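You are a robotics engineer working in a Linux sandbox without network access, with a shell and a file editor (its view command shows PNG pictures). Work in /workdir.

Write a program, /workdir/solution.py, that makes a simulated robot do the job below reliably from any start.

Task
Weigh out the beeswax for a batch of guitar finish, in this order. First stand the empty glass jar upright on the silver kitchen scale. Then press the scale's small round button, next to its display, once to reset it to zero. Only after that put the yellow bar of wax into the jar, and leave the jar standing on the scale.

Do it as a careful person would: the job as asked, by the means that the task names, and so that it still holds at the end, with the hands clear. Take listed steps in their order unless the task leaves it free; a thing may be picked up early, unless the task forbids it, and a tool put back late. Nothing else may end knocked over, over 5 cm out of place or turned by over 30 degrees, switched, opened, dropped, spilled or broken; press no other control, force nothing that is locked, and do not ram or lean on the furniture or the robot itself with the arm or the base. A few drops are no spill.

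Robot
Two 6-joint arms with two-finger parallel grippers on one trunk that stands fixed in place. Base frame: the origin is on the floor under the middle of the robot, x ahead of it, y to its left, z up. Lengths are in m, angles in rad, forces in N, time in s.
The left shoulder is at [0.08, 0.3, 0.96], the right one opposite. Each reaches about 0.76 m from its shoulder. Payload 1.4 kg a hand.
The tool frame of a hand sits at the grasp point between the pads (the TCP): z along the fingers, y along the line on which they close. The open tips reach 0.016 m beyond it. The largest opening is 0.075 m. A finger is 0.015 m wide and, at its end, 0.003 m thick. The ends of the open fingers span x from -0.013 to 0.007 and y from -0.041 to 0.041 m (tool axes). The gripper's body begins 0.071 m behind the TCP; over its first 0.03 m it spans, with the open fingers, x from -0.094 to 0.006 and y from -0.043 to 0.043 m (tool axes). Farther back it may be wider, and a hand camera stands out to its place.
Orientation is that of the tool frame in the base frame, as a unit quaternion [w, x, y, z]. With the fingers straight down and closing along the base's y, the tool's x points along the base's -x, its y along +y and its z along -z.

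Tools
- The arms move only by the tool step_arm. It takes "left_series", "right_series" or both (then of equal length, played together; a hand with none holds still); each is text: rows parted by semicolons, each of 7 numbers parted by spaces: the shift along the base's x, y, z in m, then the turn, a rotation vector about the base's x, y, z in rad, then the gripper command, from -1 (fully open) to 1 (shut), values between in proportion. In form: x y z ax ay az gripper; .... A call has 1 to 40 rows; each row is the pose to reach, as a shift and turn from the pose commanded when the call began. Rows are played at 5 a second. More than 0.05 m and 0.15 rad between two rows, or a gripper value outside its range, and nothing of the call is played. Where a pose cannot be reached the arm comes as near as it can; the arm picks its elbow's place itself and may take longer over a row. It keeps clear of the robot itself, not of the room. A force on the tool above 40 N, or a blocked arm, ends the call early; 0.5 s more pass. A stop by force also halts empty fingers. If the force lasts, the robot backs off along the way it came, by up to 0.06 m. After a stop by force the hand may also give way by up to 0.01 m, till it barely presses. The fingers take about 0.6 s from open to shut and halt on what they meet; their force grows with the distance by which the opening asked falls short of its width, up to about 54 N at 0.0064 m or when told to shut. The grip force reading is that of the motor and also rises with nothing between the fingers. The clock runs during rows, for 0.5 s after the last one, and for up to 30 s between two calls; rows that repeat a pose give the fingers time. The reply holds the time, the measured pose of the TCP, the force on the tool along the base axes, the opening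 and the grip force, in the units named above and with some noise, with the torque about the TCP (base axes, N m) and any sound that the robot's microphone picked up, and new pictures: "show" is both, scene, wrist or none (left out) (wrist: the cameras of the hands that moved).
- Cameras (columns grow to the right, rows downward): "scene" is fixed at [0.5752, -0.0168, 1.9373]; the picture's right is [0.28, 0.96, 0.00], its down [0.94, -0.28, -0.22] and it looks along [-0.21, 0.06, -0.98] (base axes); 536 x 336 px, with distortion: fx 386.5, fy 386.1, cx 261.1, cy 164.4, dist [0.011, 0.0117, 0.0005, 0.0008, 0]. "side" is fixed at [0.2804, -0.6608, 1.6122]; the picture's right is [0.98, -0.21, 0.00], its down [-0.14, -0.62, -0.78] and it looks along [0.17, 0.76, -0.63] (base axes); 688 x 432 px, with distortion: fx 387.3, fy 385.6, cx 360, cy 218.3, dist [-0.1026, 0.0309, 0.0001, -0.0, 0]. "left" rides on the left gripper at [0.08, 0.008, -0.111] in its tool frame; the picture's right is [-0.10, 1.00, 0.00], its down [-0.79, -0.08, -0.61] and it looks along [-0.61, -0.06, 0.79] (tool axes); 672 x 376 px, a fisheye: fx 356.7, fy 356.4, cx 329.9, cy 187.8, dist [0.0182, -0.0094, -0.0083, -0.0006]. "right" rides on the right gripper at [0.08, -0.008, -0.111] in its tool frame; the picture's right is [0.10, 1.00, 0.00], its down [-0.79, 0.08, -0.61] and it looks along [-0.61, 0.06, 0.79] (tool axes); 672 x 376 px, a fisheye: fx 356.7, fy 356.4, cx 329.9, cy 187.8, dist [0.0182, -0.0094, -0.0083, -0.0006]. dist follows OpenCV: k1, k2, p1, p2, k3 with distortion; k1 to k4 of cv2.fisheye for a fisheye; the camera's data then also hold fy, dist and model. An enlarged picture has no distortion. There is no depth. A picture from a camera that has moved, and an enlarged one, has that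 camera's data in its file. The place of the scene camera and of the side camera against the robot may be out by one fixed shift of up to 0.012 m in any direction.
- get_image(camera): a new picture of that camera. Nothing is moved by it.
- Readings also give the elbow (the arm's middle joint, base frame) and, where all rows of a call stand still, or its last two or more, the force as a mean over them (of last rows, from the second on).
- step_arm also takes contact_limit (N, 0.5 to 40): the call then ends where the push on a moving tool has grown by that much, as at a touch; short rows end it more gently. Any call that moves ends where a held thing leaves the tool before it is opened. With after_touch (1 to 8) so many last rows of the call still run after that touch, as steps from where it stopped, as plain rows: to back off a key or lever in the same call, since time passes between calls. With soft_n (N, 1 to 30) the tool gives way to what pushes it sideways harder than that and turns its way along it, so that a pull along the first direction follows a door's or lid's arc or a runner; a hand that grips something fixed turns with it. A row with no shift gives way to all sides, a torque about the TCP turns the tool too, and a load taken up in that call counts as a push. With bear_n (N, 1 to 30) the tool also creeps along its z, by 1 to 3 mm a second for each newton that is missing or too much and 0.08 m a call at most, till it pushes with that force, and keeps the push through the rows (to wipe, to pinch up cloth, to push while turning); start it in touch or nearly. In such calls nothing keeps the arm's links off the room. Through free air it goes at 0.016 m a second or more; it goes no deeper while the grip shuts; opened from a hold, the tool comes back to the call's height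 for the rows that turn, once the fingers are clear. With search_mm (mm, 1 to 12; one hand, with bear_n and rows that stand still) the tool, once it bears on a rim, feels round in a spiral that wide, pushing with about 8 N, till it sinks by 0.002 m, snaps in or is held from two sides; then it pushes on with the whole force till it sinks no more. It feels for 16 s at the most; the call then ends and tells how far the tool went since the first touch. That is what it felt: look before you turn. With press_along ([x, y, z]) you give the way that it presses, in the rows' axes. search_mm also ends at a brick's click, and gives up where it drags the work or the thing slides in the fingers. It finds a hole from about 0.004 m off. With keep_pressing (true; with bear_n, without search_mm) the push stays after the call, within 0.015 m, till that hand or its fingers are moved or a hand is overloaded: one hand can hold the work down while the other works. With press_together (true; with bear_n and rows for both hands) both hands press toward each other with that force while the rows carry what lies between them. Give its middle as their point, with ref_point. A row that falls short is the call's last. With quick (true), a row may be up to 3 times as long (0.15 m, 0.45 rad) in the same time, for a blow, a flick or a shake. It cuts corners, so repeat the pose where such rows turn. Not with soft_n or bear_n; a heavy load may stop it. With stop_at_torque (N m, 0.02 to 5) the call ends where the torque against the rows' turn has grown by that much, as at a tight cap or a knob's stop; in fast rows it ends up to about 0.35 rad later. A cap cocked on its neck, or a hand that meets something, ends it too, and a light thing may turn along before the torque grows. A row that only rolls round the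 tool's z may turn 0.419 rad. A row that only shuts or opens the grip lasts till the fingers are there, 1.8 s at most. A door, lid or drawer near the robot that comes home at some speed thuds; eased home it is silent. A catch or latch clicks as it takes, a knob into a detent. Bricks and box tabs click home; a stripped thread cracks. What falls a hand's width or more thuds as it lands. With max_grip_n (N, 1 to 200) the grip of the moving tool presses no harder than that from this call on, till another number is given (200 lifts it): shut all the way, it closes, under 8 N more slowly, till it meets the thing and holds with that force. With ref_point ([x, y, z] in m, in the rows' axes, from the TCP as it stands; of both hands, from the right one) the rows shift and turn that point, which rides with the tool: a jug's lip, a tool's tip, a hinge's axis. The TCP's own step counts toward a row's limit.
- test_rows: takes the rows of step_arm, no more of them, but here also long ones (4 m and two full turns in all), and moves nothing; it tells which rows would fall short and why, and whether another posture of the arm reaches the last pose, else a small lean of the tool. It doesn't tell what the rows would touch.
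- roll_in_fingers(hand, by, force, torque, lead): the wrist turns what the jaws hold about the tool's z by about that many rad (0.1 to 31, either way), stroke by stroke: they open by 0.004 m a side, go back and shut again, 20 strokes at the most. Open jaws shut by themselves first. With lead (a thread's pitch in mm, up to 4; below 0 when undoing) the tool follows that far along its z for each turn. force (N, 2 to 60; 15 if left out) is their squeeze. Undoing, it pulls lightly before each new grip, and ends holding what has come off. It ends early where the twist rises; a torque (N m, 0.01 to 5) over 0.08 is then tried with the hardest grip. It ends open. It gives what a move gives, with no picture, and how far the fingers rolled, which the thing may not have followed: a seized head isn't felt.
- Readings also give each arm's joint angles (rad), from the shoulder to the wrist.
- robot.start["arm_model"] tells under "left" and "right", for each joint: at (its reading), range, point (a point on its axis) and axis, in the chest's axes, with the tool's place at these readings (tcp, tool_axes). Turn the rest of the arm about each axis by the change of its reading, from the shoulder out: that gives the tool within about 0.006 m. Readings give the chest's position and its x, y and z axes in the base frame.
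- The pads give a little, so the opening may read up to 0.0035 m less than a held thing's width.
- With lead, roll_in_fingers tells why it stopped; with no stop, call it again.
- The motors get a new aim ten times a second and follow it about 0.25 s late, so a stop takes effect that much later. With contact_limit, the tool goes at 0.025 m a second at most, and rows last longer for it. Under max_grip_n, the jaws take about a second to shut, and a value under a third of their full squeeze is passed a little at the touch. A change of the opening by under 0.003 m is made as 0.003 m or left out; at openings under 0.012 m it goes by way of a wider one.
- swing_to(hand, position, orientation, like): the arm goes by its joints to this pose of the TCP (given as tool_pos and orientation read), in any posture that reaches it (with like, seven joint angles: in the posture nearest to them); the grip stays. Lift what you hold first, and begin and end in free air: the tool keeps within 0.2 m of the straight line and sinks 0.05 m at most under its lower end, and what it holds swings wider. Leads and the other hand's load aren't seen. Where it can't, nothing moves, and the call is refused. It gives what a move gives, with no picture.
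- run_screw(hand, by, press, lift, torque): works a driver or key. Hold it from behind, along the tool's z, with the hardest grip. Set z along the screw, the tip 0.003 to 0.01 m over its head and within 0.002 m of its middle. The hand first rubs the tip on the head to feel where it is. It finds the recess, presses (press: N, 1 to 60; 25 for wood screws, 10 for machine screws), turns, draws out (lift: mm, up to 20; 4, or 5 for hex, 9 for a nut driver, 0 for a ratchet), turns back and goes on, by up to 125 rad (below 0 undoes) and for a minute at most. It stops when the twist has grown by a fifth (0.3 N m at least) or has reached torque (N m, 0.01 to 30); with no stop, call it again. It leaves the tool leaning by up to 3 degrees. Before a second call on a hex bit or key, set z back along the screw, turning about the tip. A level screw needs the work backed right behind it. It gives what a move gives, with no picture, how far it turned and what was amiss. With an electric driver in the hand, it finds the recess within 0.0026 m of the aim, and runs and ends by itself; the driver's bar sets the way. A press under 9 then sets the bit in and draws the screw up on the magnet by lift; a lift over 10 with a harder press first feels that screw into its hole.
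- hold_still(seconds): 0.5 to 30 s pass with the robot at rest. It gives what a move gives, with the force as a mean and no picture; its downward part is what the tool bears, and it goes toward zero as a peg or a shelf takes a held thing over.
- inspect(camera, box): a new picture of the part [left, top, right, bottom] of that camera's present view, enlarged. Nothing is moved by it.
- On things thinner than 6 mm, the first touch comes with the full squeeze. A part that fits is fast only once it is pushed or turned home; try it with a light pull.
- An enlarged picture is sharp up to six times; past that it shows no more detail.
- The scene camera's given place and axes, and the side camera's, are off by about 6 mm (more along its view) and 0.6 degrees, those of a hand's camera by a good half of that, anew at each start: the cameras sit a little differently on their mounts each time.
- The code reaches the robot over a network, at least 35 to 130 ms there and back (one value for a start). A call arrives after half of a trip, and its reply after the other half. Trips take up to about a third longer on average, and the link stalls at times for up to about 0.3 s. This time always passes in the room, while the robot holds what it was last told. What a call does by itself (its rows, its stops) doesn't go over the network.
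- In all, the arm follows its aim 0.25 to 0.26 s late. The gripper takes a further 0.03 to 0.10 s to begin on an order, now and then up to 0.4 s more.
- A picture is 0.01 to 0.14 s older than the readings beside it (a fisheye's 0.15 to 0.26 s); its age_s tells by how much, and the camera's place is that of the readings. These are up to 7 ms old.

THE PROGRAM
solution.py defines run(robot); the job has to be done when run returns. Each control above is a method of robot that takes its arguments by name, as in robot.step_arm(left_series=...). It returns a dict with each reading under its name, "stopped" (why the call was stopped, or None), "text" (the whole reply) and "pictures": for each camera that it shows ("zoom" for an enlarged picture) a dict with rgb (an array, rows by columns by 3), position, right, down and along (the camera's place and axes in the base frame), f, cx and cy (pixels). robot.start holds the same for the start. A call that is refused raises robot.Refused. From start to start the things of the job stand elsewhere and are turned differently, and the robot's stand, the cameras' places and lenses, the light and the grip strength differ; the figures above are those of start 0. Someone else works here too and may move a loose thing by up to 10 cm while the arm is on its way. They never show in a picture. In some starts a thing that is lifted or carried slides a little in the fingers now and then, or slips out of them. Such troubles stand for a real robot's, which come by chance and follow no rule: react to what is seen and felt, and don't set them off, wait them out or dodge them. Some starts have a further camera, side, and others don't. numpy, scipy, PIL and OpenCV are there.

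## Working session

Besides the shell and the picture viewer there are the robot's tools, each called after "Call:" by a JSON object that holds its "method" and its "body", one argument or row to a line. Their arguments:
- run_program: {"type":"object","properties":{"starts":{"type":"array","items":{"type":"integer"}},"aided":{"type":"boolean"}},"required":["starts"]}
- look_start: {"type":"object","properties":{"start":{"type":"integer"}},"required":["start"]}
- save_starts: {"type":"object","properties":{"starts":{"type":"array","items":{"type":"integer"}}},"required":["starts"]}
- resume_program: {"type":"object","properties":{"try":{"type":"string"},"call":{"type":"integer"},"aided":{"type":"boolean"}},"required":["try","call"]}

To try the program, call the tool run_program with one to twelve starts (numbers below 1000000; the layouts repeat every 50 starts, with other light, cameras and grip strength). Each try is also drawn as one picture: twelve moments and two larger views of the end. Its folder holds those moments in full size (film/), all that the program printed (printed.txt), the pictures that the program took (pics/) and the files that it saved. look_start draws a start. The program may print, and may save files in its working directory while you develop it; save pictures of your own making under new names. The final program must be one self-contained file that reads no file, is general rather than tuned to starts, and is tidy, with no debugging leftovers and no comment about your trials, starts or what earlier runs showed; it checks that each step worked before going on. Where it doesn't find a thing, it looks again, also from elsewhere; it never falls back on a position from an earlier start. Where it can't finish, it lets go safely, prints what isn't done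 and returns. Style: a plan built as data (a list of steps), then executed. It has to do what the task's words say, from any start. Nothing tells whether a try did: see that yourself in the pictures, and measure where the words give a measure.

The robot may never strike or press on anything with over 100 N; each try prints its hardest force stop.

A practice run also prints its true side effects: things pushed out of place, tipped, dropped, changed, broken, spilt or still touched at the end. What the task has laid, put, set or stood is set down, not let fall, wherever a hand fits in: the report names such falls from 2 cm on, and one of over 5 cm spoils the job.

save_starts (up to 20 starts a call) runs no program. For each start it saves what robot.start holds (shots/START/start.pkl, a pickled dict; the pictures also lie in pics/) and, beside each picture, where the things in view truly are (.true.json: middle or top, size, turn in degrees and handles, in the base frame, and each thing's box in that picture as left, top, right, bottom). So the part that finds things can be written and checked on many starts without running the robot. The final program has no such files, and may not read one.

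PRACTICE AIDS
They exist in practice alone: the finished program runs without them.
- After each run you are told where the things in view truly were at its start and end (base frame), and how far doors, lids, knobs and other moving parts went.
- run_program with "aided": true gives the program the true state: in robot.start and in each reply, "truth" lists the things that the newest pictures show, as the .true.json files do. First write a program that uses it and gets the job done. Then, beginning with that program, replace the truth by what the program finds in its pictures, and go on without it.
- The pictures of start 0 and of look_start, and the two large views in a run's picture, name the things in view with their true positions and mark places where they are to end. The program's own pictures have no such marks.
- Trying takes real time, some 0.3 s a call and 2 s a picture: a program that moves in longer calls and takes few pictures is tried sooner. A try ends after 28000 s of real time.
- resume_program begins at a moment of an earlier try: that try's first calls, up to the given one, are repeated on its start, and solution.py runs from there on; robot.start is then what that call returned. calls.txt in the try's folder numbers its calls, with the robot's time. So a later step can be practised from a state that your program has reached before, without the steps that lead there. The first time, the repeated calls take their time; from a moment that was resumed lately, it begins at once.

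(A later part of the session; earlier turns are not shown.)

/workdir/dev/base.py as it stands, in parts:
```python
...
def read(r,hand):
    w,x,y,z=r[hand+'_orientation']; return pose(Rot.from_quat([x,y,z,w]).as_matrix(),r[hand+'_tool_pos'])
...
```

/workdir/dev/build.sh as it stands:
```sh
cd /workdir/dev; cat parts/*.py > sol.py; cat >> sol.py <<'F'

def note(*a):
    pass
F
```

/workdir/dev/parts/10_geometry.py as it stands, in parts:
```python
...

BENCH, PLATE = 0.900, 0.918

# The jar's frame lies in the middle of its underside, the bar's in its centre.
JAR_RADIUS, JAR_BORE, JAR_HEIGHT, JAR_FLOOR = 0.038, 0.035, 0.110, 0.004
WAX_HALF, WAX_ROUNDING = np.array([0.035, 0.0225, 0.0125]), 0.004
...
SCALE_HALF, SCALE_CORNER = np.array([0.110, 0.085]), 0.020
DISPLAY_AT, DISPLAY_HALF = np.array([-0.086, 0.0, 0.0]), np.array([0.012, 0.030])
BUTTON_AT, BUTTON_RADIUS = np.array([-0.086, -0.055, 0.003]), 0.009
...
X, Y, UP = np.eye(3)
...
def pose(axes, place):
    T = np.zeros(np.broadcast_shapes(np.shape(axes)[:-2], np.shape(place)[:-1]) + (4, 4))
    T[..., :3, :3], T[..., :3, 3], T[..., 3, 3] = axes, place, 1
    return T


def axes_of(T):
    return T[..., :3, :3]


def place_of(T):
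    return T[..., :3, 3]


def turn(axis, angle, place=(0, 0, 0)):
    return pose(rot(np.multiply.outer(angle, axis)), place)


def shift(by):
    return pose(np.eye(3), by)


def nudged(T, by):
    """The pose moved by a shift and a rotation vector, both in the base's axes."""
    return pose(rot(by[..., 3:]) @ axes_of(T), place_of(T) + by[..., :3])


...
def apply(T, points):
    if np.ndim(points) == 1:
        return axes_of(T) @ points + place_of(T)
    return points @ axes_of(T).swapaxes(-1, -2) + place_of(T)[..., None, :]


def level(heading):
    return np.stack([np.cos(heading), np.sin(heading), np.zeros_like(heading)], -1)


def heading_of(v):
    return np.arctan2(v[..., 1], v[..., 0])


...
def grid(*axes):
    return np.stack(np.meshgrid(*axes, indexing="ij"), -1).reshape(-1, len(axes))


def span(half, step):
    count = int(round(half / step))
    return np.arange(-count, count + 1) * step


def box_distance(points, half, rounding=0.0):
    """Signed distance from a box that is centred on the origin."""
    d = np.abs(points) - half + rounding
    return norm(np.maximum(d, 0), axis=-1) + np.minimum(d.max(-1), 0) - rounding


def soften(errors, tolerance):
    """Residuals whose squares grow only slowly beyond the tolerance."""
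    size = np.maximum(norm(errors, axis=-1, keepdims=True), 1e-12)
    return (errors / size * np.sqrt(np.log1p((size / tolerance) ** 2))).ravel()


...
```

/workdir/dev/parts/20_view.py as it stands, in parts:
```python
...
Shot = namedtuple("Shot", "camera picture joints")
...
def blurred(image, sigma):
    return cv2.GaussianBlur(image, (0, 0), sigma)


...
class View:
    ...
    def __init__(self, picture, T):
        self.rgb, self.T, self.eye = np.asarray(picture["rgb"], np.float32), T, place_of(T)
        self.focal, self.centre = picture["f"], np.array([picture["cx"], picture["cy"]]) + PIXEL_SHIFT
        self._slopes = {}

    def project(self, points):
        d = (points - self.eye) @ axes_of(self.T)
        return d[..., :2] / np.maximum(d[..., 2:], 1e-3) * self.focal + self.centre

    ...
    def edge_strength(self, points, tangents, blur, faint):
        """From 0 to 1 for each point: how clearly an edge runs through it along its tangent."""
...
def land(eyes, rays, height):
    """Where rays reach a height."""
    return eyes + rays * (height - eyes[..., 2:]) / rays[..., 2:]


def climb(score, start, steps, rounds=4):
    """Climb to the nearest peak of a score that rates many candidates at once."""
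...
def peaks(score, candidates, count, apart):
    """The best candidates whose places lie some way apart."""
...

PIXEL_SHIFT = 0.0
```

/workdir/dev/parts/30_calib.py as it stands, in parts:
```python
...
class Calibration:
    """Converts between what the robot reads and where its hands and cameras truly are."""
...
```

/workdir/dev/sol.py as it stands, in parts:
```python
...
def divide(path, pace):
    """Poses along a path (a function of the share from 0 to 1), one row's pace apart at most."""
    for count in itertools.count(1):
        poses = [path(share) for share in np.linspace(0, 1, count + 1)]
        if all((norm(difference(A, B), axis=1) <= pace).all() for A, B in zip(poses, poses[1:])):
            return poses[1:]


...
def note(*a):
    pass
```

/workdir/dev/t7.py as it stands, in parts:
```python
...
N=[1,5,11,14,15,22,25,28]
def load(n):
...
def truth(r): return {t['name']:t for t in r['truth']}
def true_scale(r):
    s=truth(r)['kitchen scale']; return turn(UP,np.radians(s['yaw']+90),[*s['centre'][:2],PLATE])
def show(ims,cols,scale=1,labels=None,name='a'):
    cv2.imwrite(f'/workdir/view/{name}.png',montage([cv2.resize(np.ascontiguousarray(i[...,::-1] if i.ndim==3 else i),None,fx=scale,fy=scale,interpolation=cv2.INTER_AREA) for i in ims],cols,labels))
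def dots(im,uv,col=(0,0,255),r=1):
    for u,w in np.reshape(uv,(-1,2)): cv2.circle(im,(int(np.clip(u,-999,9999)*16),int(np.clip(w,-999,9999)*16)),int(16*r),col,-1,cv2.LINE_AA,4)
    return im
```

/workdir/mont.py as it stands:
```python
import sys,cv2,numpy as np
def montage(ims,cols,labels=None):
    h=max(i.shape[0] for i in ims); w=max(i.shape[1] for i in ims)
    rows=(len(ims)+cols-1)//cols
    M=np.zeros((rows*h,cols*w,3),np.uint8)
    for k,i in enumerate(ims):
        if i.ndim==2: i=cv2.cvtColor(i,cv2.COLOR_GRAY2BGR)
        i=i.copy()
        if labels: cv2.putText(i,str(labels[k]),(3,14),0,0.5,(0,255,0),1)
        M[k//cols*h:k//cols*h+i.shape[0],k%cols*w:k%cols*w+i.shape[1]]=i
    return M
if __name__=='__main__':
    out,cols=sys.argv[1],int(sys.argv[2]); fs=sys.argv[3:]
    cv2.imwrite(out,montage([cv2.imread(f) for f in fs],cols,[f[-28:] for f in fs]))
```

```bash
cd /workdir/dev && cat > parts/40_find.py <<'E'
# ------------------------------------------------------------------------------ finding things
#
# Each finder takes views, a guessed pose and how far from it to search. It returns the pose that
# fits best, and whether the views clearly show the thing there.

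def ring(radius, count):
    """Points and tangents of a level circle."""
    out = level(np.arange(count) * 2 * np.pi / count)
    return radius * out, np.cross(UP, out)


def rectangle(half, corner, count):
    """Points and tangents of a level rectangle's sides, without its corners."""
    out, along = (np.repeat(v, count, 0) for v in ring(1, 4))
    half = np.append(half, 0)
    return out * half + along * (half - corner) * np.tile(np.linspace(-1, 1, count), 4)[:, None], along


def scale_edges(view, candidates, blur, count):
    """How clearly the plate, the display and the button show, for each (x, y, heading)."""
    parts = [rectangle(SCALE_HALF, SCALE_CORNER, 2 * count), rectangle(DISPLAY_HALF, 0.003, count),
             ring(BUTTON_RADIUS, 2 * count)]
    places = [-0.001 * UP, DISPLAY_AT, BUTTON_AT - 0.0015 * UP]
    T = turn(UP, candidates[:, 2], candidates * (X + Y) + PLATE * UP)
    points = apply(T, np.vstack([part[0] + place for part, place in zip(parts, places)]))
    tangents = np.vstack([part[1] for part in parts]) @ axes_of(T).swapaxes(1, 2)
    facing = np.sum(np.cross(tangents, UP) * (view.eye - points), -1) > 0
    points[:, :8 * count, 2] -= PLATE_THICKNESS * facing[:, :8 * count]
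    return view.edge_strength(points, tangents, blur, 0.05).mean(1)


def jar_edges(view, T, blur, count):
    """How clearly the rim, the foot and the sides of the jar show, for each pose."""
    out, along = ring(1, 4 * count)
    circles = [JAR_RADIUS * out + JAR_HEIGHT * UP, JAR_BORE * out + JAR_HEIGHT * UP, JAR_RADIUS * out]
    eye = apply(inv(T), view.eye)
    spread = np.arccos(JAR_RADIUS / np.maximum(norm(eye[:, :2], axis=1), JAR_RADIUS))
    rungs = np.outer(np.linspace(0.1, 0.9, 2 * count), JAR_HEIGHT * UP)
    sides = [JAR_RADIUS * level(heading_of(eye) + s * spread)[:, None] + rungs for s in (-1, 1)]
    points = np.concatenate([apply(T, part) for part in circles + sides], 1)
    tangents = np.vstack([along] * 3 + [UP] * 4 * count) @ axes_of(T).swapaxes(1, 2)
    return view.edge_strength(points, tangents, blur, 0.015).mean(1)


def fit_edges(views, edges, candidates, steps, near, coarse):
    """Refine the best few candidates from a coarse blur (in m) to a fine one."""
    def score(blur, count, pool=np.mean):
        return lambda c: pool([edges(view, c, blur * view.density(near), count) for view in views], 0)

    starts = peaks(score(coarse, 3), candidates, 8, 4 * coarse)
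    best = max((climb(score(0.0015, 6), start, steps, 2) for start in starts), key=lambda fit: fit[1])[0]
    best = climb(score(0.0005, 12), best, np.divide(steps, 3), 3)[0]
    note("edges", best, [edges(view, best[None], 0.0005 * view.density(near), 12)[0].round(2).item() for view in views])
    return best, score(0.0005, 12, np.max)(best[None])[0]


def find_scale(views, guess, reach, floor):
    spins = span(np.pi if reach > 0.03 else 0.3, 0.15)
    candidates = [*guess[:2, 3], heading_of(guess[:, 0])] + grid(span(reach, 0.012), span(reach, 0.012), spins)
    (x, y, heading), clarity = fit_edges(views, scale_edges, candidates, [0.003, 0.003, 0.03], place_of(guess), 0.005)
    return turn(UP, heading, (x, y, PLATE)), clarity > 0.45


def find_jar(views, guess, reach, floor):
    def standing(xy):
        return shift(np.column_stack([xy, floor(xy)]))

    candidates = guess[:2, 3] + grid(span(reach, 0.004), span(reach, 0.004))
    best, clarity = fit_edges(views, lambda view, xy, *detail: jar_edges(view, standing(xy), *detail),
                              candidates, [0.002, 0.002], place_of(guess), 0.002)
    return standing(best[None])[0], clarity > 0.3


def yellow(view):
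    red, green, blue = np.moveaxis(blurred(view.rgb, 1), 2, 0) + 5
    return (2 * green - red - blue > 0.17 * red) & (green - blue > 0.4 * green) & (red > 0.9 * green) & (red > 50)


def wax_outlines(views, near, reach):
    """For each view that shows a yellow patch near a point: the rays along the patch's outline."""
    outlines = []
    for view in views:
        patches = cv2.findContours(np.uint8(yellow(view)), cv2.RETR_EXTERNAL, cv2.CHAIN_APPROX_NONE)[0]
        density = view.density(near)
        patches = [p for p in patches if cv2.contourArea(p) > (0.015 * density) ** 2
                   and norm(p[:, 0] - view.project(near), axis=1).min() < (1.5 * reach + 0.03) * density]
        if patches:
            outline = max(patches, key=cv2.contourArea)
            outlines.append((view.eye, view.rays(outline[np.linspace(0, len(outline) - 1, 80).astype(int)])))
    return outlines


def fit_wax(outlines, guess, play):
    """The bar's pose whose sides the outline rays graze; rays that hit it may be a finger's outline.

    Also gives the misfit, and the share of grazing rays in the best view.
    """
    def gaps(x):
        T = nudged(guess, x)
        points = [eye + rays[:, None] * (rays @ (place_of(T) - eye) + span(0.044, 0.002)[:, None]).T[..., None]
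                  for eye, rays in outlines]
        return box_distance(apply(inv(T), np.array(points)), WAX_HALF, WAX_ROUNDING).min(-1)

    def residuals(x, tolerance):
        gap = gaps(x).reshape(-1, 1)
        return np.concatenate([soften(gap, tolerance), 3 * soften(np.maximum(gap, 0), 0.006), x / play])

    x = np.zeros(6)
    for tolerance in (0.004, 0.0008):
        fit = least_squares(residuals, x, args=(tolerance,), x_scale=[0.003] * 3 + [0.1] * 3, ftol=1e-3, max_nfev=20)
        x = fit.x
    return nudged(guess, x), fit.cost, np.mean(np.abs(gaps(x)) < 0.0012, 1).max()


def lying(axis, heading, xy, floor):
    """Poses of the bar at rest with one of its axes upright."""
    axes = np.roll(np.eye(3), axis + 1, 1)
    return turn(UP, heading, np.column_stack([xy, floor(xy) + WAX_HALF[axis]])) @ pose(axes, (0, 0, 0))


def find_wax(views, guess, reach, floor):
    outlines = wax_outlines(views, place_of(guess), reach)
    if not outlines:
        return guess, False
    eye, rays = outlines[0]
    xy = land(eye, rays.mean(0)[None], BENCH + 0.02)[:, :2]
    starts = np.vstack([lying(axis, np.arange(3) * np.pi / 3, xy, floor) for axis in range(3)])
    for play, needed in (([1, 1, 1e-5, 1e-4, 1e-4, 9], 0.7), ([1, 1, 0.005, 0.3, 0.3, 9], 0.85)):
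        T, cost, share = min((fit_wax(outlines, start, play) for start in starts), key=lambda fit: fit[1])
        note("wax", place_of(T), cost, share, len(outlines))
        if share > needed:
            return T, True
    return T, False


E
sed -i 's/^BENCH, PLATE = 0.900, 0.918/BENCH, PLATE, PLATE_THICKNESS = 0.900, 0.918, 0.004/' parts/10_geometry.py
sed -i 's/ + PIXEL_SHIFT//; s/^PIXEL_SHIFT = 0.0//' parts/20_view.py
sh build.sh; cat > d1.py <<'E'
from t7 import *
np.set_printoptions(precision=1)
L=[]; sol.note=lambda *a:L.append(a[2:])
floor=lambda xy:np.full(len(xy),BENCH); ims=[]
for n in N:
    D=load(n); m=Calibration(D['mounts'],pickle.load(open(f'c8_{n}.pkl','rb'))); tr=truth(D['start'])
    tt=dict(scale=true_scale(D['start']),jar=shift([*tr['brush jar']['centre'][:2],BENCH]),wax=turn(UP,np.radians(tr['beeswax bar']['yaw']),tr['beeswax bar']['centre']))
    for k,f in dict(scale=find_scale,jar=find_jar,wax=find_wax).items():
        V=[m.view(Shot(c,p,None)) for c,kk,r,p in D['views'] if kk==k]; H=[m.view(s) for s in D['shots'] if s.camera==('left' if k=='jar' else 'right')]
        P=place_of(tt[k]); H=min(H,key=lambda v:norm(v.project(P)-[336,230])); o=[]
        for vs in (V[:1],V[1:],[H]):
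            if not vs: continue
            t=time.time(); T,ok=f(vs,shift([.01,-.01,0])@tt[k],.1 if vs[0] is not H else .02,floor); o.append(f'{(place_of(T)-P)*1000} {(np.degrees(heading_of(T[:,0])-heading_of(tt[k][:,0]))+90)%180-90:.1f} {"ok" if ok else "NO"} {np.round(L[-1],2).ravel().tolist()} {time.time()-t:.1f}s')
            if k=='jar' and n in N[:5]:
                v=vs[0]; im=np.uint8(v.rgb); c=np.maximum(v.project(P+.055*UP).astype(int),160); out=ring(1,24)[0]
                dots(im,v.project(apply(T,np.vstack([JAR_RADIUS*out+JAR_HEIGHT*UP,JAR_BORE*out+JAR_HEIGHT*UP,JAR_RADIUS*out]))),r=.4); ims.append(im[c[1]-160:c[1]+160,c[0]-150:c[0]+150])
        print(n,k,' | '.join(o))
show(ims,5,1.25)
E
python d1.py
```

```text
1 scale [-2.2  0.8  0. ] 0.3 ok [0.56] 0.2s | [-1.8  0.3  0. ] 0.1 ok [0.65] 0.2s | [-1.2  0.5  0. ] -0.1 ok [0.61] 0.1s
1 jar [-2.8  0.   0. ] 0.0 ok [0.44] 0.1s | [-2.8  0.3  0. ] 0.0 ok [0.41] 0.1s | [-1.5  0.5  0. ] 0.0 ok [0.36] 0.1s
1 wax [ 2.2 -1.8 -7.1] -3.1 ok [10.64, 1.0, 1.0] 1.1s | [-2.3 -1.4 10.5] 0.5 ok [31.49, 0.85, 1.0] 0.4s | [ 13.2   1.9 -15.6] 0.7 ok [16.5, 0.92, 1.0] 1.0s
5 scale [-3.5 -0.3  0. ] 0.0 ok [0.55] 0.2s | [-4.8  0.5  0. ] 0.3 ok [0.73] 0.2s | [-4.2  0.8  0. ] 0.4 ok [0.57] 0.1s
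5 jar [-5.3  0.3  0. ] 0.0 ok [0.54] 0.1s | [-5.5  0.7  0. ] 0.0 ok [0.43] 0.1s | [-4.8 -0.3  0. ] 0.0 ok [0.45] 0.0s
5 wax [-3.4 -1.2 -3.2] 5.3 ok [10.41, 0.98, 1.0] 0.9s | [-16.3   4.3 -14.4] 1.4 ok [8.95, 0.99, 1.0] 0.9s | [ 0.4 -3.7 -3.3] 0.0 ok [2.93, 1.0, 1.0] 1.0s
11 scale [-3.5  3.5  0. ] 0.1 ok [0.64] 0.2s | [-4.3  2.8  0. ] 0.0 ok [0.68] 0.2s | [-4.5  3.3  0. ] 0.0 ok [0.59] 0.1s
11 jar [-5.8  3.8  0. ] 0.0 ok [0.58] 0.1s | [-5.8  4.7  0. ] 0.0 ok [0.47] 0.1s | [-4.7  3.2  0. ] 0.0 ok [0.45] 0.1s
11 wax [-2.4  2.9  0.5] 0.6 ok [24.18, 0.94, 1.0] 0.3s | [-3.7 10.9 -4.1] 3.2 ok [26.91, 0.9, 1.0] 0.9s | [ 18.4 -17.4  -8.3] 34.2 NO [62.33, 0.65, 1.0] 0.9s
14 scale [3.5 0.  0. ] 0.0 ok [0.6] 0.2s | [ 3.2 -0.7  0. ] -0.3 ok [0.74] 0.2s | [ 3.5 -1.   0. ] 0.0 NO [0.38] 0.1s
14 jar [ 2.8 -0.5  0. ] 0.0 ok [0.57] 0.1s | [ 3.3 -0.5  0. ] 0.0 ok [0.43] 0.1s | [ 5.  -0.2  0. ] 0.0 ok [0.44] 0.1s
14 wax [ 2.6 -2.3  1.4] -0.5 ok [10.13, 0.98, 1.0] 1.0s | [  6.3 -10.6  -3.7] -1.0 NO [47.4, 0.62, 1.0] 1.1s | [ 13.6   4.6 -10.6] -0.1 ok [23.91, 0.89, 1.0] 0.9s
15 scale [ 2.5 -1.5  0. ] 0.0 ok [0.6] 0.2s | [ 2.5 -2.5  0. ] -0.1 ok [0.66] 0.2s | [ 2.5 -3.   0. ] -0.3 NO [0.44] 0.1s
15 jar [ 3.3 -2.5  0. ] 0.0 ok [0.52] 0.1s | [ 2.7 -2.2  0. ] 0.0 ok [0.47] 0.1s | [ 4.7 -2.8  0. ] 0.0 ok [0.43] 0.0s
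15 wax [ 4.6 -6.7 -7.2] -3.0 ok [10.44, 0.95, 1.0] 0.9s | [ -5.   -4.5 -10.7] 4.2 ok [26.21, 0.89, 1.0] 0.9s | [ 35.   10.  -19.9] -1.1 NO [71.55, 0.55, 1.0] 1.2s
22 scale [-0.5  2.   0. ] 0.1 ok [0.6] 0.2s | [-0.5  1.   0. ] -0.1 ok [0.55] 0.2s | [-0.5  1.5  0. ] 0.1 ok [0.6] 0.1s
22 jar [-1.3  1.7  0. ] 0.0 ok [0.57] 0.1s | [-0.5  2.2  0. ] 0.0 ok [0.45] 0.1s | [0.7 3.  0. ] 0.0 ok [0.43] 0.0s
22 wax [ 1.3 -3.4 -5.7] -2.8 ok [6.77, 1.0, 1.0] 1.3s | [ 4.4  3.1 -9.8] -0.0 ok [8.1, 0.98, 1.0] 1.5s | [10.7  7.  -8.3] -0.4 NO [37.08, 0.76, 1.0] 1.2s
25 scale [-3.8 -0.3  0. ] -0.4 ok [0.6] 0.2s | [-4.  0.  0.] -0.3 ok [0.64] 0.2s | [-3.2 -0.8  0. ] -0.4 ok [0.57] 0.1s
25 jar [-2.7  0.   0. ] 0.0 ok [0.5] 0.1s | [-3.   0.5  0. ] 0.0 ok [0.5] 0.1s | [-1.5 -1.5  0. ] 0.0 ok [0.43] 0.0s
25 wax [ -2.5  -5.3 -10.5] -4.5 ok [17.06, 0.98, 1.0] 1.2s | [-20.7  -5.9 -14.5] -1.6 ok [8.24, 1.0, 1.0] 1.2s | [10.2  6.2 -2.9] -15.2 NO [35.3, 0.8, 1.0] 1.0s
28 scale [ 1.5 -0.5  0. ] 0.3 ok [0.58] 0.2s | [ 2.  -1.2  0. ] 0.3 ok [0.52] 0.2s | [ 2.2 -1.   0. ] 0.0 ok [0.5] 0.1s
28 jar [ 2.3 -1.7  0. ] 0.0 ok [0.52] 0.1s | [ 2.5 -1.5  0. ] 0.0 ok [0.46] 0.1s | [ 4.  -1.3  0. ] 0.0 ok [0.45] 0.1s
28 wax [  5.5  -5.3 -11.6] -3.3 ok [16.72, 0.99, 1.0] 1.5s | [-6.6 -3.3 10.5] -0.0 ok [37.61, 0.72, 1.0] 0.5s | [ 16.8  14.  -16.7] 1.9 NO [35.39, 0.79, 1.0] 0.9s
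```

View /workdir/view/a.png

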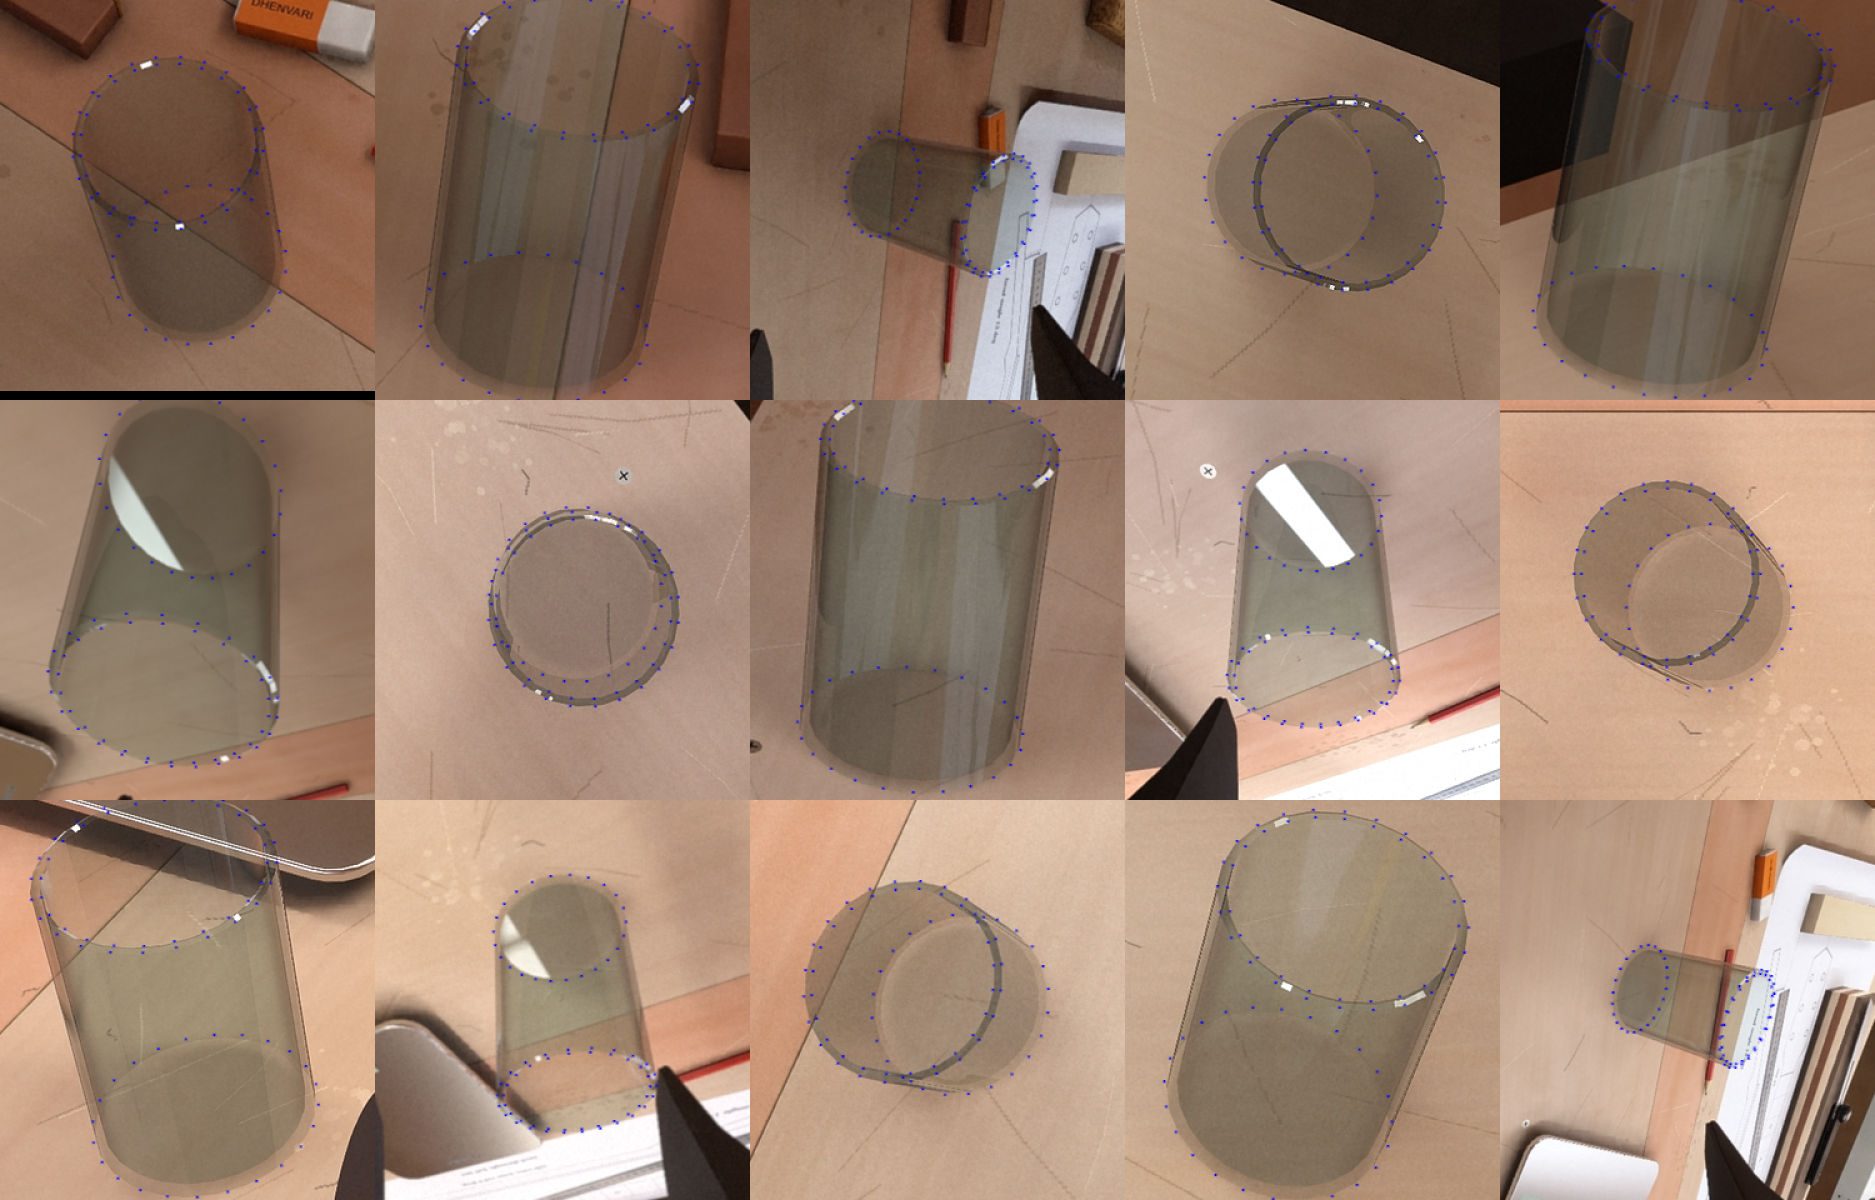

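```bash
cd /workdir/dev && cat > d2.py <<'E'
from t7 import *
np.set_printoptions(precision=2)
floor=lambda xy:np.full(len(xy),BENCH); ims=[]; P=[]
for n in N:
    D=load(n); m=Calibration(D['mounts'],pickle.load(open(f'c8_{n}.pkl','rb'))); tr=truth(D['start'])
    W=turn(UP,np.radians(tr['beeswax bar']['yaw']),tr['beeswax bar']['centre']); V=[m.view(Shot(c,p,None)) for c,kk,r,p in D['views'] if kk=='wax']
    O=wax_outlines(V,place_of(W),.02)
    def gaps(x):
        T=nudged(W,x[:6]*[1,1,1,0,0,1]); pts=[eye+rays[:,None]*(rays@(place_of(T)-eye)+span(.044,.001)[:,None]).T[...,None] for eye,rays in O]
        return box_distance(apply(inv(T),np.array(pts)),x[6:9],x[9]).min(-1).ravel()*1000
    r=least_squares(gaps,[0]*6+[*WAX_HALF,.004],loss='cauchy',f_scale=.5); print(n,r.x*1000,np.median(abs(r.fun)))
    for v,(e,rays) in zip(V,O):
        c=v.project(place_of(W)).astype(int); ims.append(dots(np.uint8(v.rgb),v.project(e+rays),r=.7)[max(c[1]-150,0):c[1]+150,max(0,c[0]-150):c[0]+150])
    V=[m.view(Shot(c,p,None)) for c,kk,r,p in D['views'] if kk=='jar']; J,_=find_jar(V,shift([*tr['brush jar']['centre'][:2],BENCH]),.02,floor); out,al=ring(1,90)
    g=grid(np.arange(.03,.0421,.0005),np.r_[-.004:.0121:.001,.104:.1161:.001])
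    P+=[v.edge_strength(apply(J,g[:,:1,None]*out+g[:,1:,None]*UP),al,.8,.015).mean(1).reshape(25,-1) for v in V]
show(ims[:12],6); print((np.mean(P,0).T*100).astype(int))
E
python d2.py
```

```text
1 [ -1.15   1.17   6.21  44.77 -10.75   0.91  49.76  23.48   0.22  -0.13] 0.11026093859139996
5 [-3.56  0.7   1.42 -2.14 13.43  1.83 34.33 21.33 12.46  4.66] 0.12833435202903432
11 [-2.49  2.85  0.81 -6.4  -8.4   6.93 34.47 22.76 10.51  5.01] 0.18353706652806398
14 [   2.85   -1.9     3.6  -726.28 1807.44    1.89   34.46   21.17    8.65    4.2 ] 0.13072890614964455
15 [ 1.62 -2.13  2.28  7.22  1.64 -6.84 33.2  19.53 12.61 -4.05] 0.20010065046758857
22 [-0.17  0.36  1.34  3.69  1.55 -0.08 34.22 21.77 12.13  5.02] 0.1685136753224719
25 [-4.04 -1.69 -0.23 -9.39 -9.7  -3.47 32.06 20.37 11.17 -4.55] 0.25469669353663654
28 [  2.26  -2.15   0.29   1.31  17.7  -13.67  32.7   20.04  10.83  -5.77] 0.1849904519941603
[[ 9 10 11 13 15 18 19 19 18 16 18 22 22 21 22 21 17 11  8  7  6  6  5  5  4]
 [ 9 11 11 13 14 17 19 19 17 17 20 24 24 24 26 23 16 11  8  7  7  6  5  4  4]
 [ 9 11 12 14 15 17 19 20 17 16 18 23 27 30 31 26 16 10  8  7  6  6  5  4  4]
 [ 9 10 12 14 16 18 20 21 18 16 15 18 25 37 40 30 17 11  8  6  6  5  4  4  3]
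 [ 7  9 12 14 16 19 22 24 21 18 13 15 22 37 42 34 20 11  8  6  5  5  4  4  4]
 [ 5  6  9 11 15 19 24 28 27 20 15 16 22 30 34 31 23 15 10  8  7  6  5  4  4]
 [ 5  5  6  8 10 14 23 35 37 25 16 16 20 25 27 26 22 17 12 10  8  7  5  5  5]
 [ 5  6  6  7  8 10 19 36 41 30 17 15 20 22 23 24 21 16 13 12 10  9  7  6  6]
 [ 5  5  6  8 10 11 16 28 32 29 21 20 21 20 21 23 20 15 12 11 10 10  9  8  7]
 [ 6  7  8 10 10 11 15 22 25 25 23 22 22 19 20 23 21 16 11 10  9  9  8  9  8]
 [ 8  8  9  9  9 11 13 18 21 23 21 22 21 18 20 23 22 16 12 10  9  9  8  8  8]
 [ 8  7  7  8 10 12 12 15 20 23 21 20 18 16 20 23 22 17 13 11  9  9  8  8  8]
 [ 6  7  7  8 10 11 11 13 18 22 21 19 16 14 17 21 21 17 14 11  9  8  9  8  8]
 [ 6  6  7  9 11 11 10 12 18 21 20 18 15 13 15 19 19 16 14 12 10  9  8  7  7]
 [ 6  6  7  9 11 10  9 12 17 21 19 17 15 12 14 17 18 15 13 12 10  9  9  8  7]
 [ 5  6  8 10 10  9  9 12 16 19 18 17 15 12 14 16 17 15 13 11 10  9  8  9  8]
 [ 5  6  8 10 10  9  9 12 16 18 16 16 15 12 13 15 16 14 12 11  9  8  7  7  7]
 [ 6  6  7  7  8  9 13 17 18 16 16 16 17 18 18 20 23 24 22 17 14  9  8  7  6]
 [ 7  6  7  7  8 10 13 17 19 19 16 17 16 18 19 23 25 27 24 18 13 10  7  7  6]
 [ 6  7  7  8  8 10 12 17 21 22 19 18 16 18 20 24 29 31 25 18 12  9  8  7  6]
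 [ 4  4  6  8  9 10 12 18 22 25 22 19 16 17 21 28 34 34 25 15 10  9  8  6  5]
 [ 3  4  5  6  6  8 12 17 23 29 28 21 16 17 23 34 40 36 25 14 10  7  5  4  4]
 [ 3  3  4  5  4  5  7 13 25 35 34 24 16 17 27 39 46 40 22 10  6  5  4  4  3]
 [ 3  4  4  4  4  4  6  9 20 38 38 24 22 23 26 45 52 37 14  6  4  4  3  3  3]
 [ 3  3  5  4  4  5  7 11 18 28 31 33 30 29 37 41 39 28 14  8  5  4  3  3  3]
 [ 4  4  5  5  6  7  8 11 18 27 30 32 31 30 34 37 34 24 14  8  6  5  4  4  3]
 [ 4  5  6  6  6  8 10 15 20 25 27 27 26 27 30 31 30 25 17 10  7  5  4  4  4]
 [ 5  6  7  7  8  9 12 15 18 21 22 24 26 27 27 26 24 21 17 12  8  6  5  5  4]
 [ 6  7  7  8  8 10 12 14 16 18 20 23 26 27 26 21 21 19 16 13  9  7  6  5  5]
 [ 6  7  7  7  8  9 11 12 14 16 18 23 26 26 24 19 17 16 15 13  9  7  6  5  5]]
```

View /workdir/view/a.png

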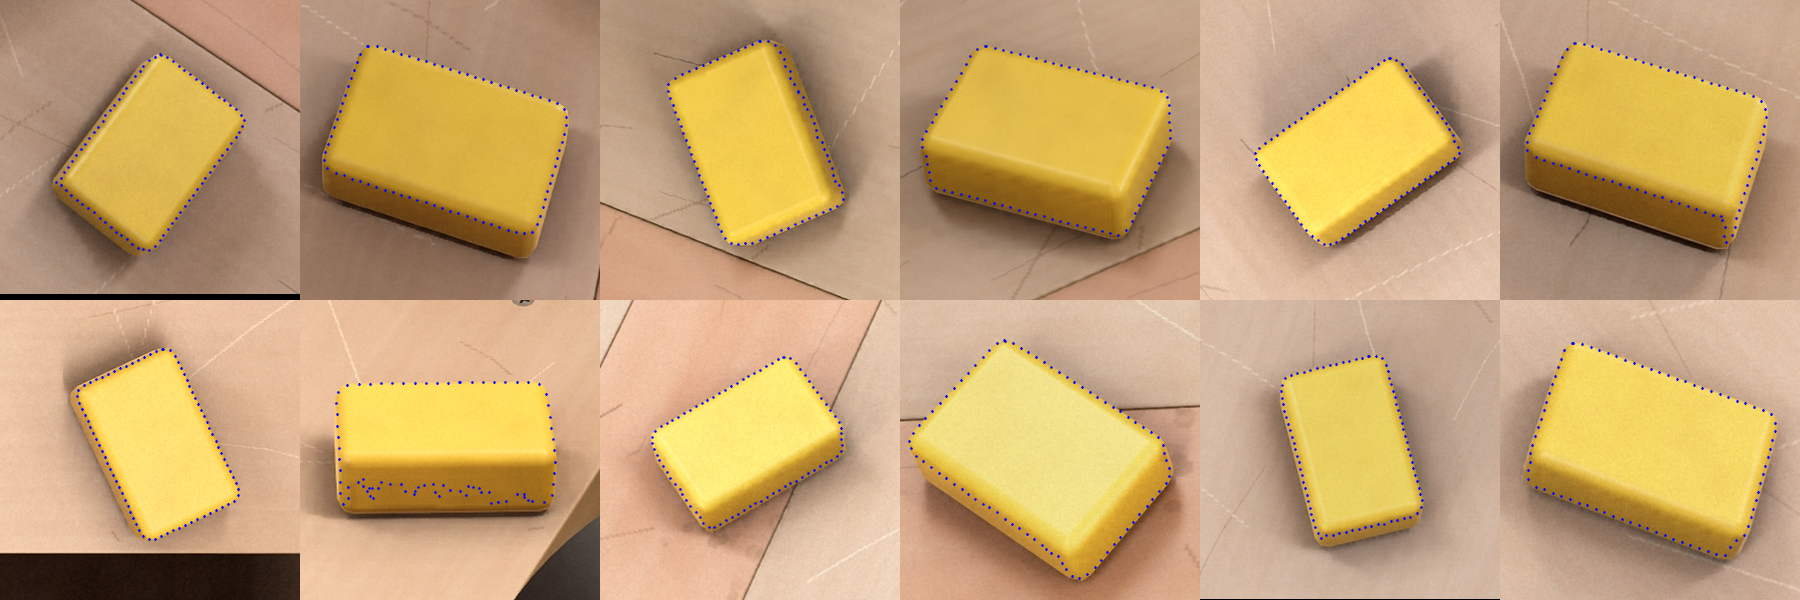

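```bash
cd /workdir/dev && python - <<'E'
s=open('parts/40_find.py').read()
s=s.replace("""    red, green, blue = np.moveaxis(blurred(view.rgb, 1), 2, 0) + 5
    return (2 * green - red - blue > 0.17 * red) & (green - blue > 0.4 * green) & (red > 0.9 * green) & (red > 50)""","""    red, green, blue = np.moveaxis(blurred(view.rgb, 1), 2, 0) + 8
    return (green ** 2 > 1.2 * red * blue) & (green > 1.4 * blue) & (red > 0.9 * green) & (red > 40)""")
s=s.replace("""    circles = [JAR_RADIUS * out + JAR_HEIGHT * UP, JAR_BORE * out + JAR_HEIGHT * UP, JAR_RADIUS * out]
""","""    circles = [JAR_RADIUS * out + JAR_HEIGHT * UP, JAR_BORE * out + JAR_HEIGHT * UP,
               (JAR_RADIUS - 0.001) * out, (JAR_BORE - 0.0005) * out + JAR_FLOOR * UP]
""").replace("[along] * 3","[along] * 4")
open('parts/40_find.py','w').write(s)
E
sed -i 's/0.038, 0.035, 0.110, 0.004/0.038, 0.0345, 0.110, 0.003/' parts/10_geometry.py; sh build.sh; sed -i 's/; print((np.mean(P,0).*//' d2.py; python d2.py;  python d1.py | grep -v scale; python d2.py >/dev/null
```

```text
1 [ -1.9    0.     0.32 -11.84  -0.4   -0.23  34.84  22.39  12.75   5.71] 0.10783984661105836
5 [ -3.84   0.76   0.47 -79.09 -38.04  -1.23  35.1   22.48  12.87   5.9 ] 0.1007666497799117
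11 [  -2.33    2.79    0.02 -247.17  -46.04    6.29   35.11   22.91   12.2     5.85] 0.08571945829619759
14 [ 2.79 -1.54 -0.04 12.65 27.19  2.57 35.06 22.17 12.95  5.7 ] 0.1031457635150097
15 [  2.14  -2.75   0.14 -44.93   6.24  -5.29  34.95  22.29  13.14   5.66] 0.12262971522454666
22 [ 0.    0.59  0.28 -3.45 -3.37 -2.02 34.86 22.45 12.65  5.62] 0.10359302721931352
25 [-4.58  0.    0.05 -1.25 -7.92 -2.04 34.74 22.18 12.81  4.92] 0.1286764354356011
28 [  0.78  -1.2    0.9   17.51  12.71 -10.69  34.76  22.47  12.7    5.76] 0.1079564819659192
1 jar [-2.8  0.   0. ] 0.0 ok [0.47] 0.1s | [-2.8  0.   0. ] 0.0 ok [0.44] 0.1s | [-2.3  0.5  0. ] 0.0 ok [0.35] 0.1s
1 wax [-2.1  0.   0.5] -0.1 ok [10.44, 0.98, 1.0] 0.5s | [-1.8 -0.1  0.5] 0.3 ok [15.41, 0.99, 1.0] 0.4s | [-1.3  0.7  0.5] 0.7 ok [22.02, 0.95, 1.0] 0.6s
5 jar [-5.2  0.3  0. ] 0.0 ok [0.57] 0.1s | [-5.2 -0.2  0. ] 0.0 ok [0.44] 0.1s | [-5.5  0.3  0. ] 0.0 ok [0.51] 0.1s
5 wax [-3.8  0.9  0.5] -0.1 ok [7.31, 1.0, 1.0] 0.5s | [-3.9  0.7  0.5] 0.1 ok [15.48, 1.0, 1.0] 0.5s | [-3.8  0.5  0.5] 0.0 ok [8.73, 1.0, 1.0] 0.6s
11 jar [-5.7  3.7  0. ] 0.0 ok [0.6] 0.1s | [-5.7  3.8  0. ] 0.0 ok [0.46] 0.1s | [-5.2  3.7  0. ] 0.0 ok [0.47] 0.1s
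11 wax [-2.4  3.1  0.5] 0.2 ok [5.38, 0.99, 1.0] 0.4s | [-2.1  2.5  0.5] 0.9 ok [14.05, 1.0, 1.0] 0.4s | [-1.1  2.3  0.5] -0.6 ok [22.98, 0.8, 1.0] 0.7s
14 jar [ 3.  -0.2  0. ] 0.0 ok [0.58] 0.1s | [ 3.  -0.2  0. ] 0.0 ok [0.45] 0.1s | [4.3 0.2 0. ] 0.0 ok [0.45] 0.1s
14 wax [ 2.7 -1.5  0.5] 0.1 ok [11.16, 1.0, 1.0] 0.6s | [ 2.6 -0.8  0.5] 0.2 ok [10.34, 1.0, 1.0] 0.8s | [ 3.5 -1.   0.5] 0.1 ok [12.7, 0.96, 1.0] 0.6s
15 jar [ 3.  -2.5  0. ] 0.0 ok [0.54] 0.1s | [ 3.  -2.3  0. ] 0.0 ok [0.48] 0.1s | [ 4.  -2.8  0. ] 0.0 ok [0.4] 0.1s
15 wax [ 2.  -2.7  0.5] -0.7 ok [13.56, 1.0, 1.0] 0.5s | [ 2.4 -2.5  0.5] -0.8 ok [10.21, 1.0, 1.0] 0.6s | [ 3.5 -2.6  0.5] -2.0 ok [22.03, 0.84, 1.0] 0.8s
22 jar [-1.  2.  0.] 0.0 ok [0.61] 0.1s | [-0.7  2.   0. ] 0.0 ok [0.53] 0.1s | [0.2 2.7 0. ] 0.0 ok [0.46] 0.1s
22 wax [-0.1  0.8  0.5] -0.3 ok [8.92, 1.0, 1.0] 0.7s | [0.1 0.4 0.5] -0.1 ok [12.42, 1.0, 1.0] 0.6s | [0.3 1.2 0.5] -0.2 ok [20.74, 0.92, 1.0] 0.7s
25 jar [-2.8  0.   0. ] 0.0 ok [0.56] 0.1s | [-2.5  0.2  0. ] 0.0 ok [0.51] 0.1s | [-2.3  0.2  0. ] 0.0 ok [0.45] 0.1s
25 wax [-4.6 -0.   0.5] -0.3 ok [11.34, 0.98, 1.0] 0.6s | [-4.2  0.4  0.5] 0.0 ok [11.7, 1.0, 1.0] 0.7s | [-3.4  0.6  0.5] -0.8 ok [25.61, 0.78, 1.0] 0.7s
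28 jar [ 2.7 -1.5  0. ] 0.0 ok [0.57] 0.1s | [ 2.3 -1.5  0. ] 0.0 ok [0.53] 0.1s | [ 2.5 -1.3  0. ] 0.0 ok [0.43] 0.1s
28 wax [ 0.8 -1.1  0.5] -0.5 ok [10.01, 0.96, 1.0] 0.7s | [ 1.1 -0.5  0.5] 0.3 ok [29.21, 0.75, 1.0] 0.7s | [1.  0.3 0.5] -0.9 ok [23.93, 0.79, 1.0] 0.8s
```

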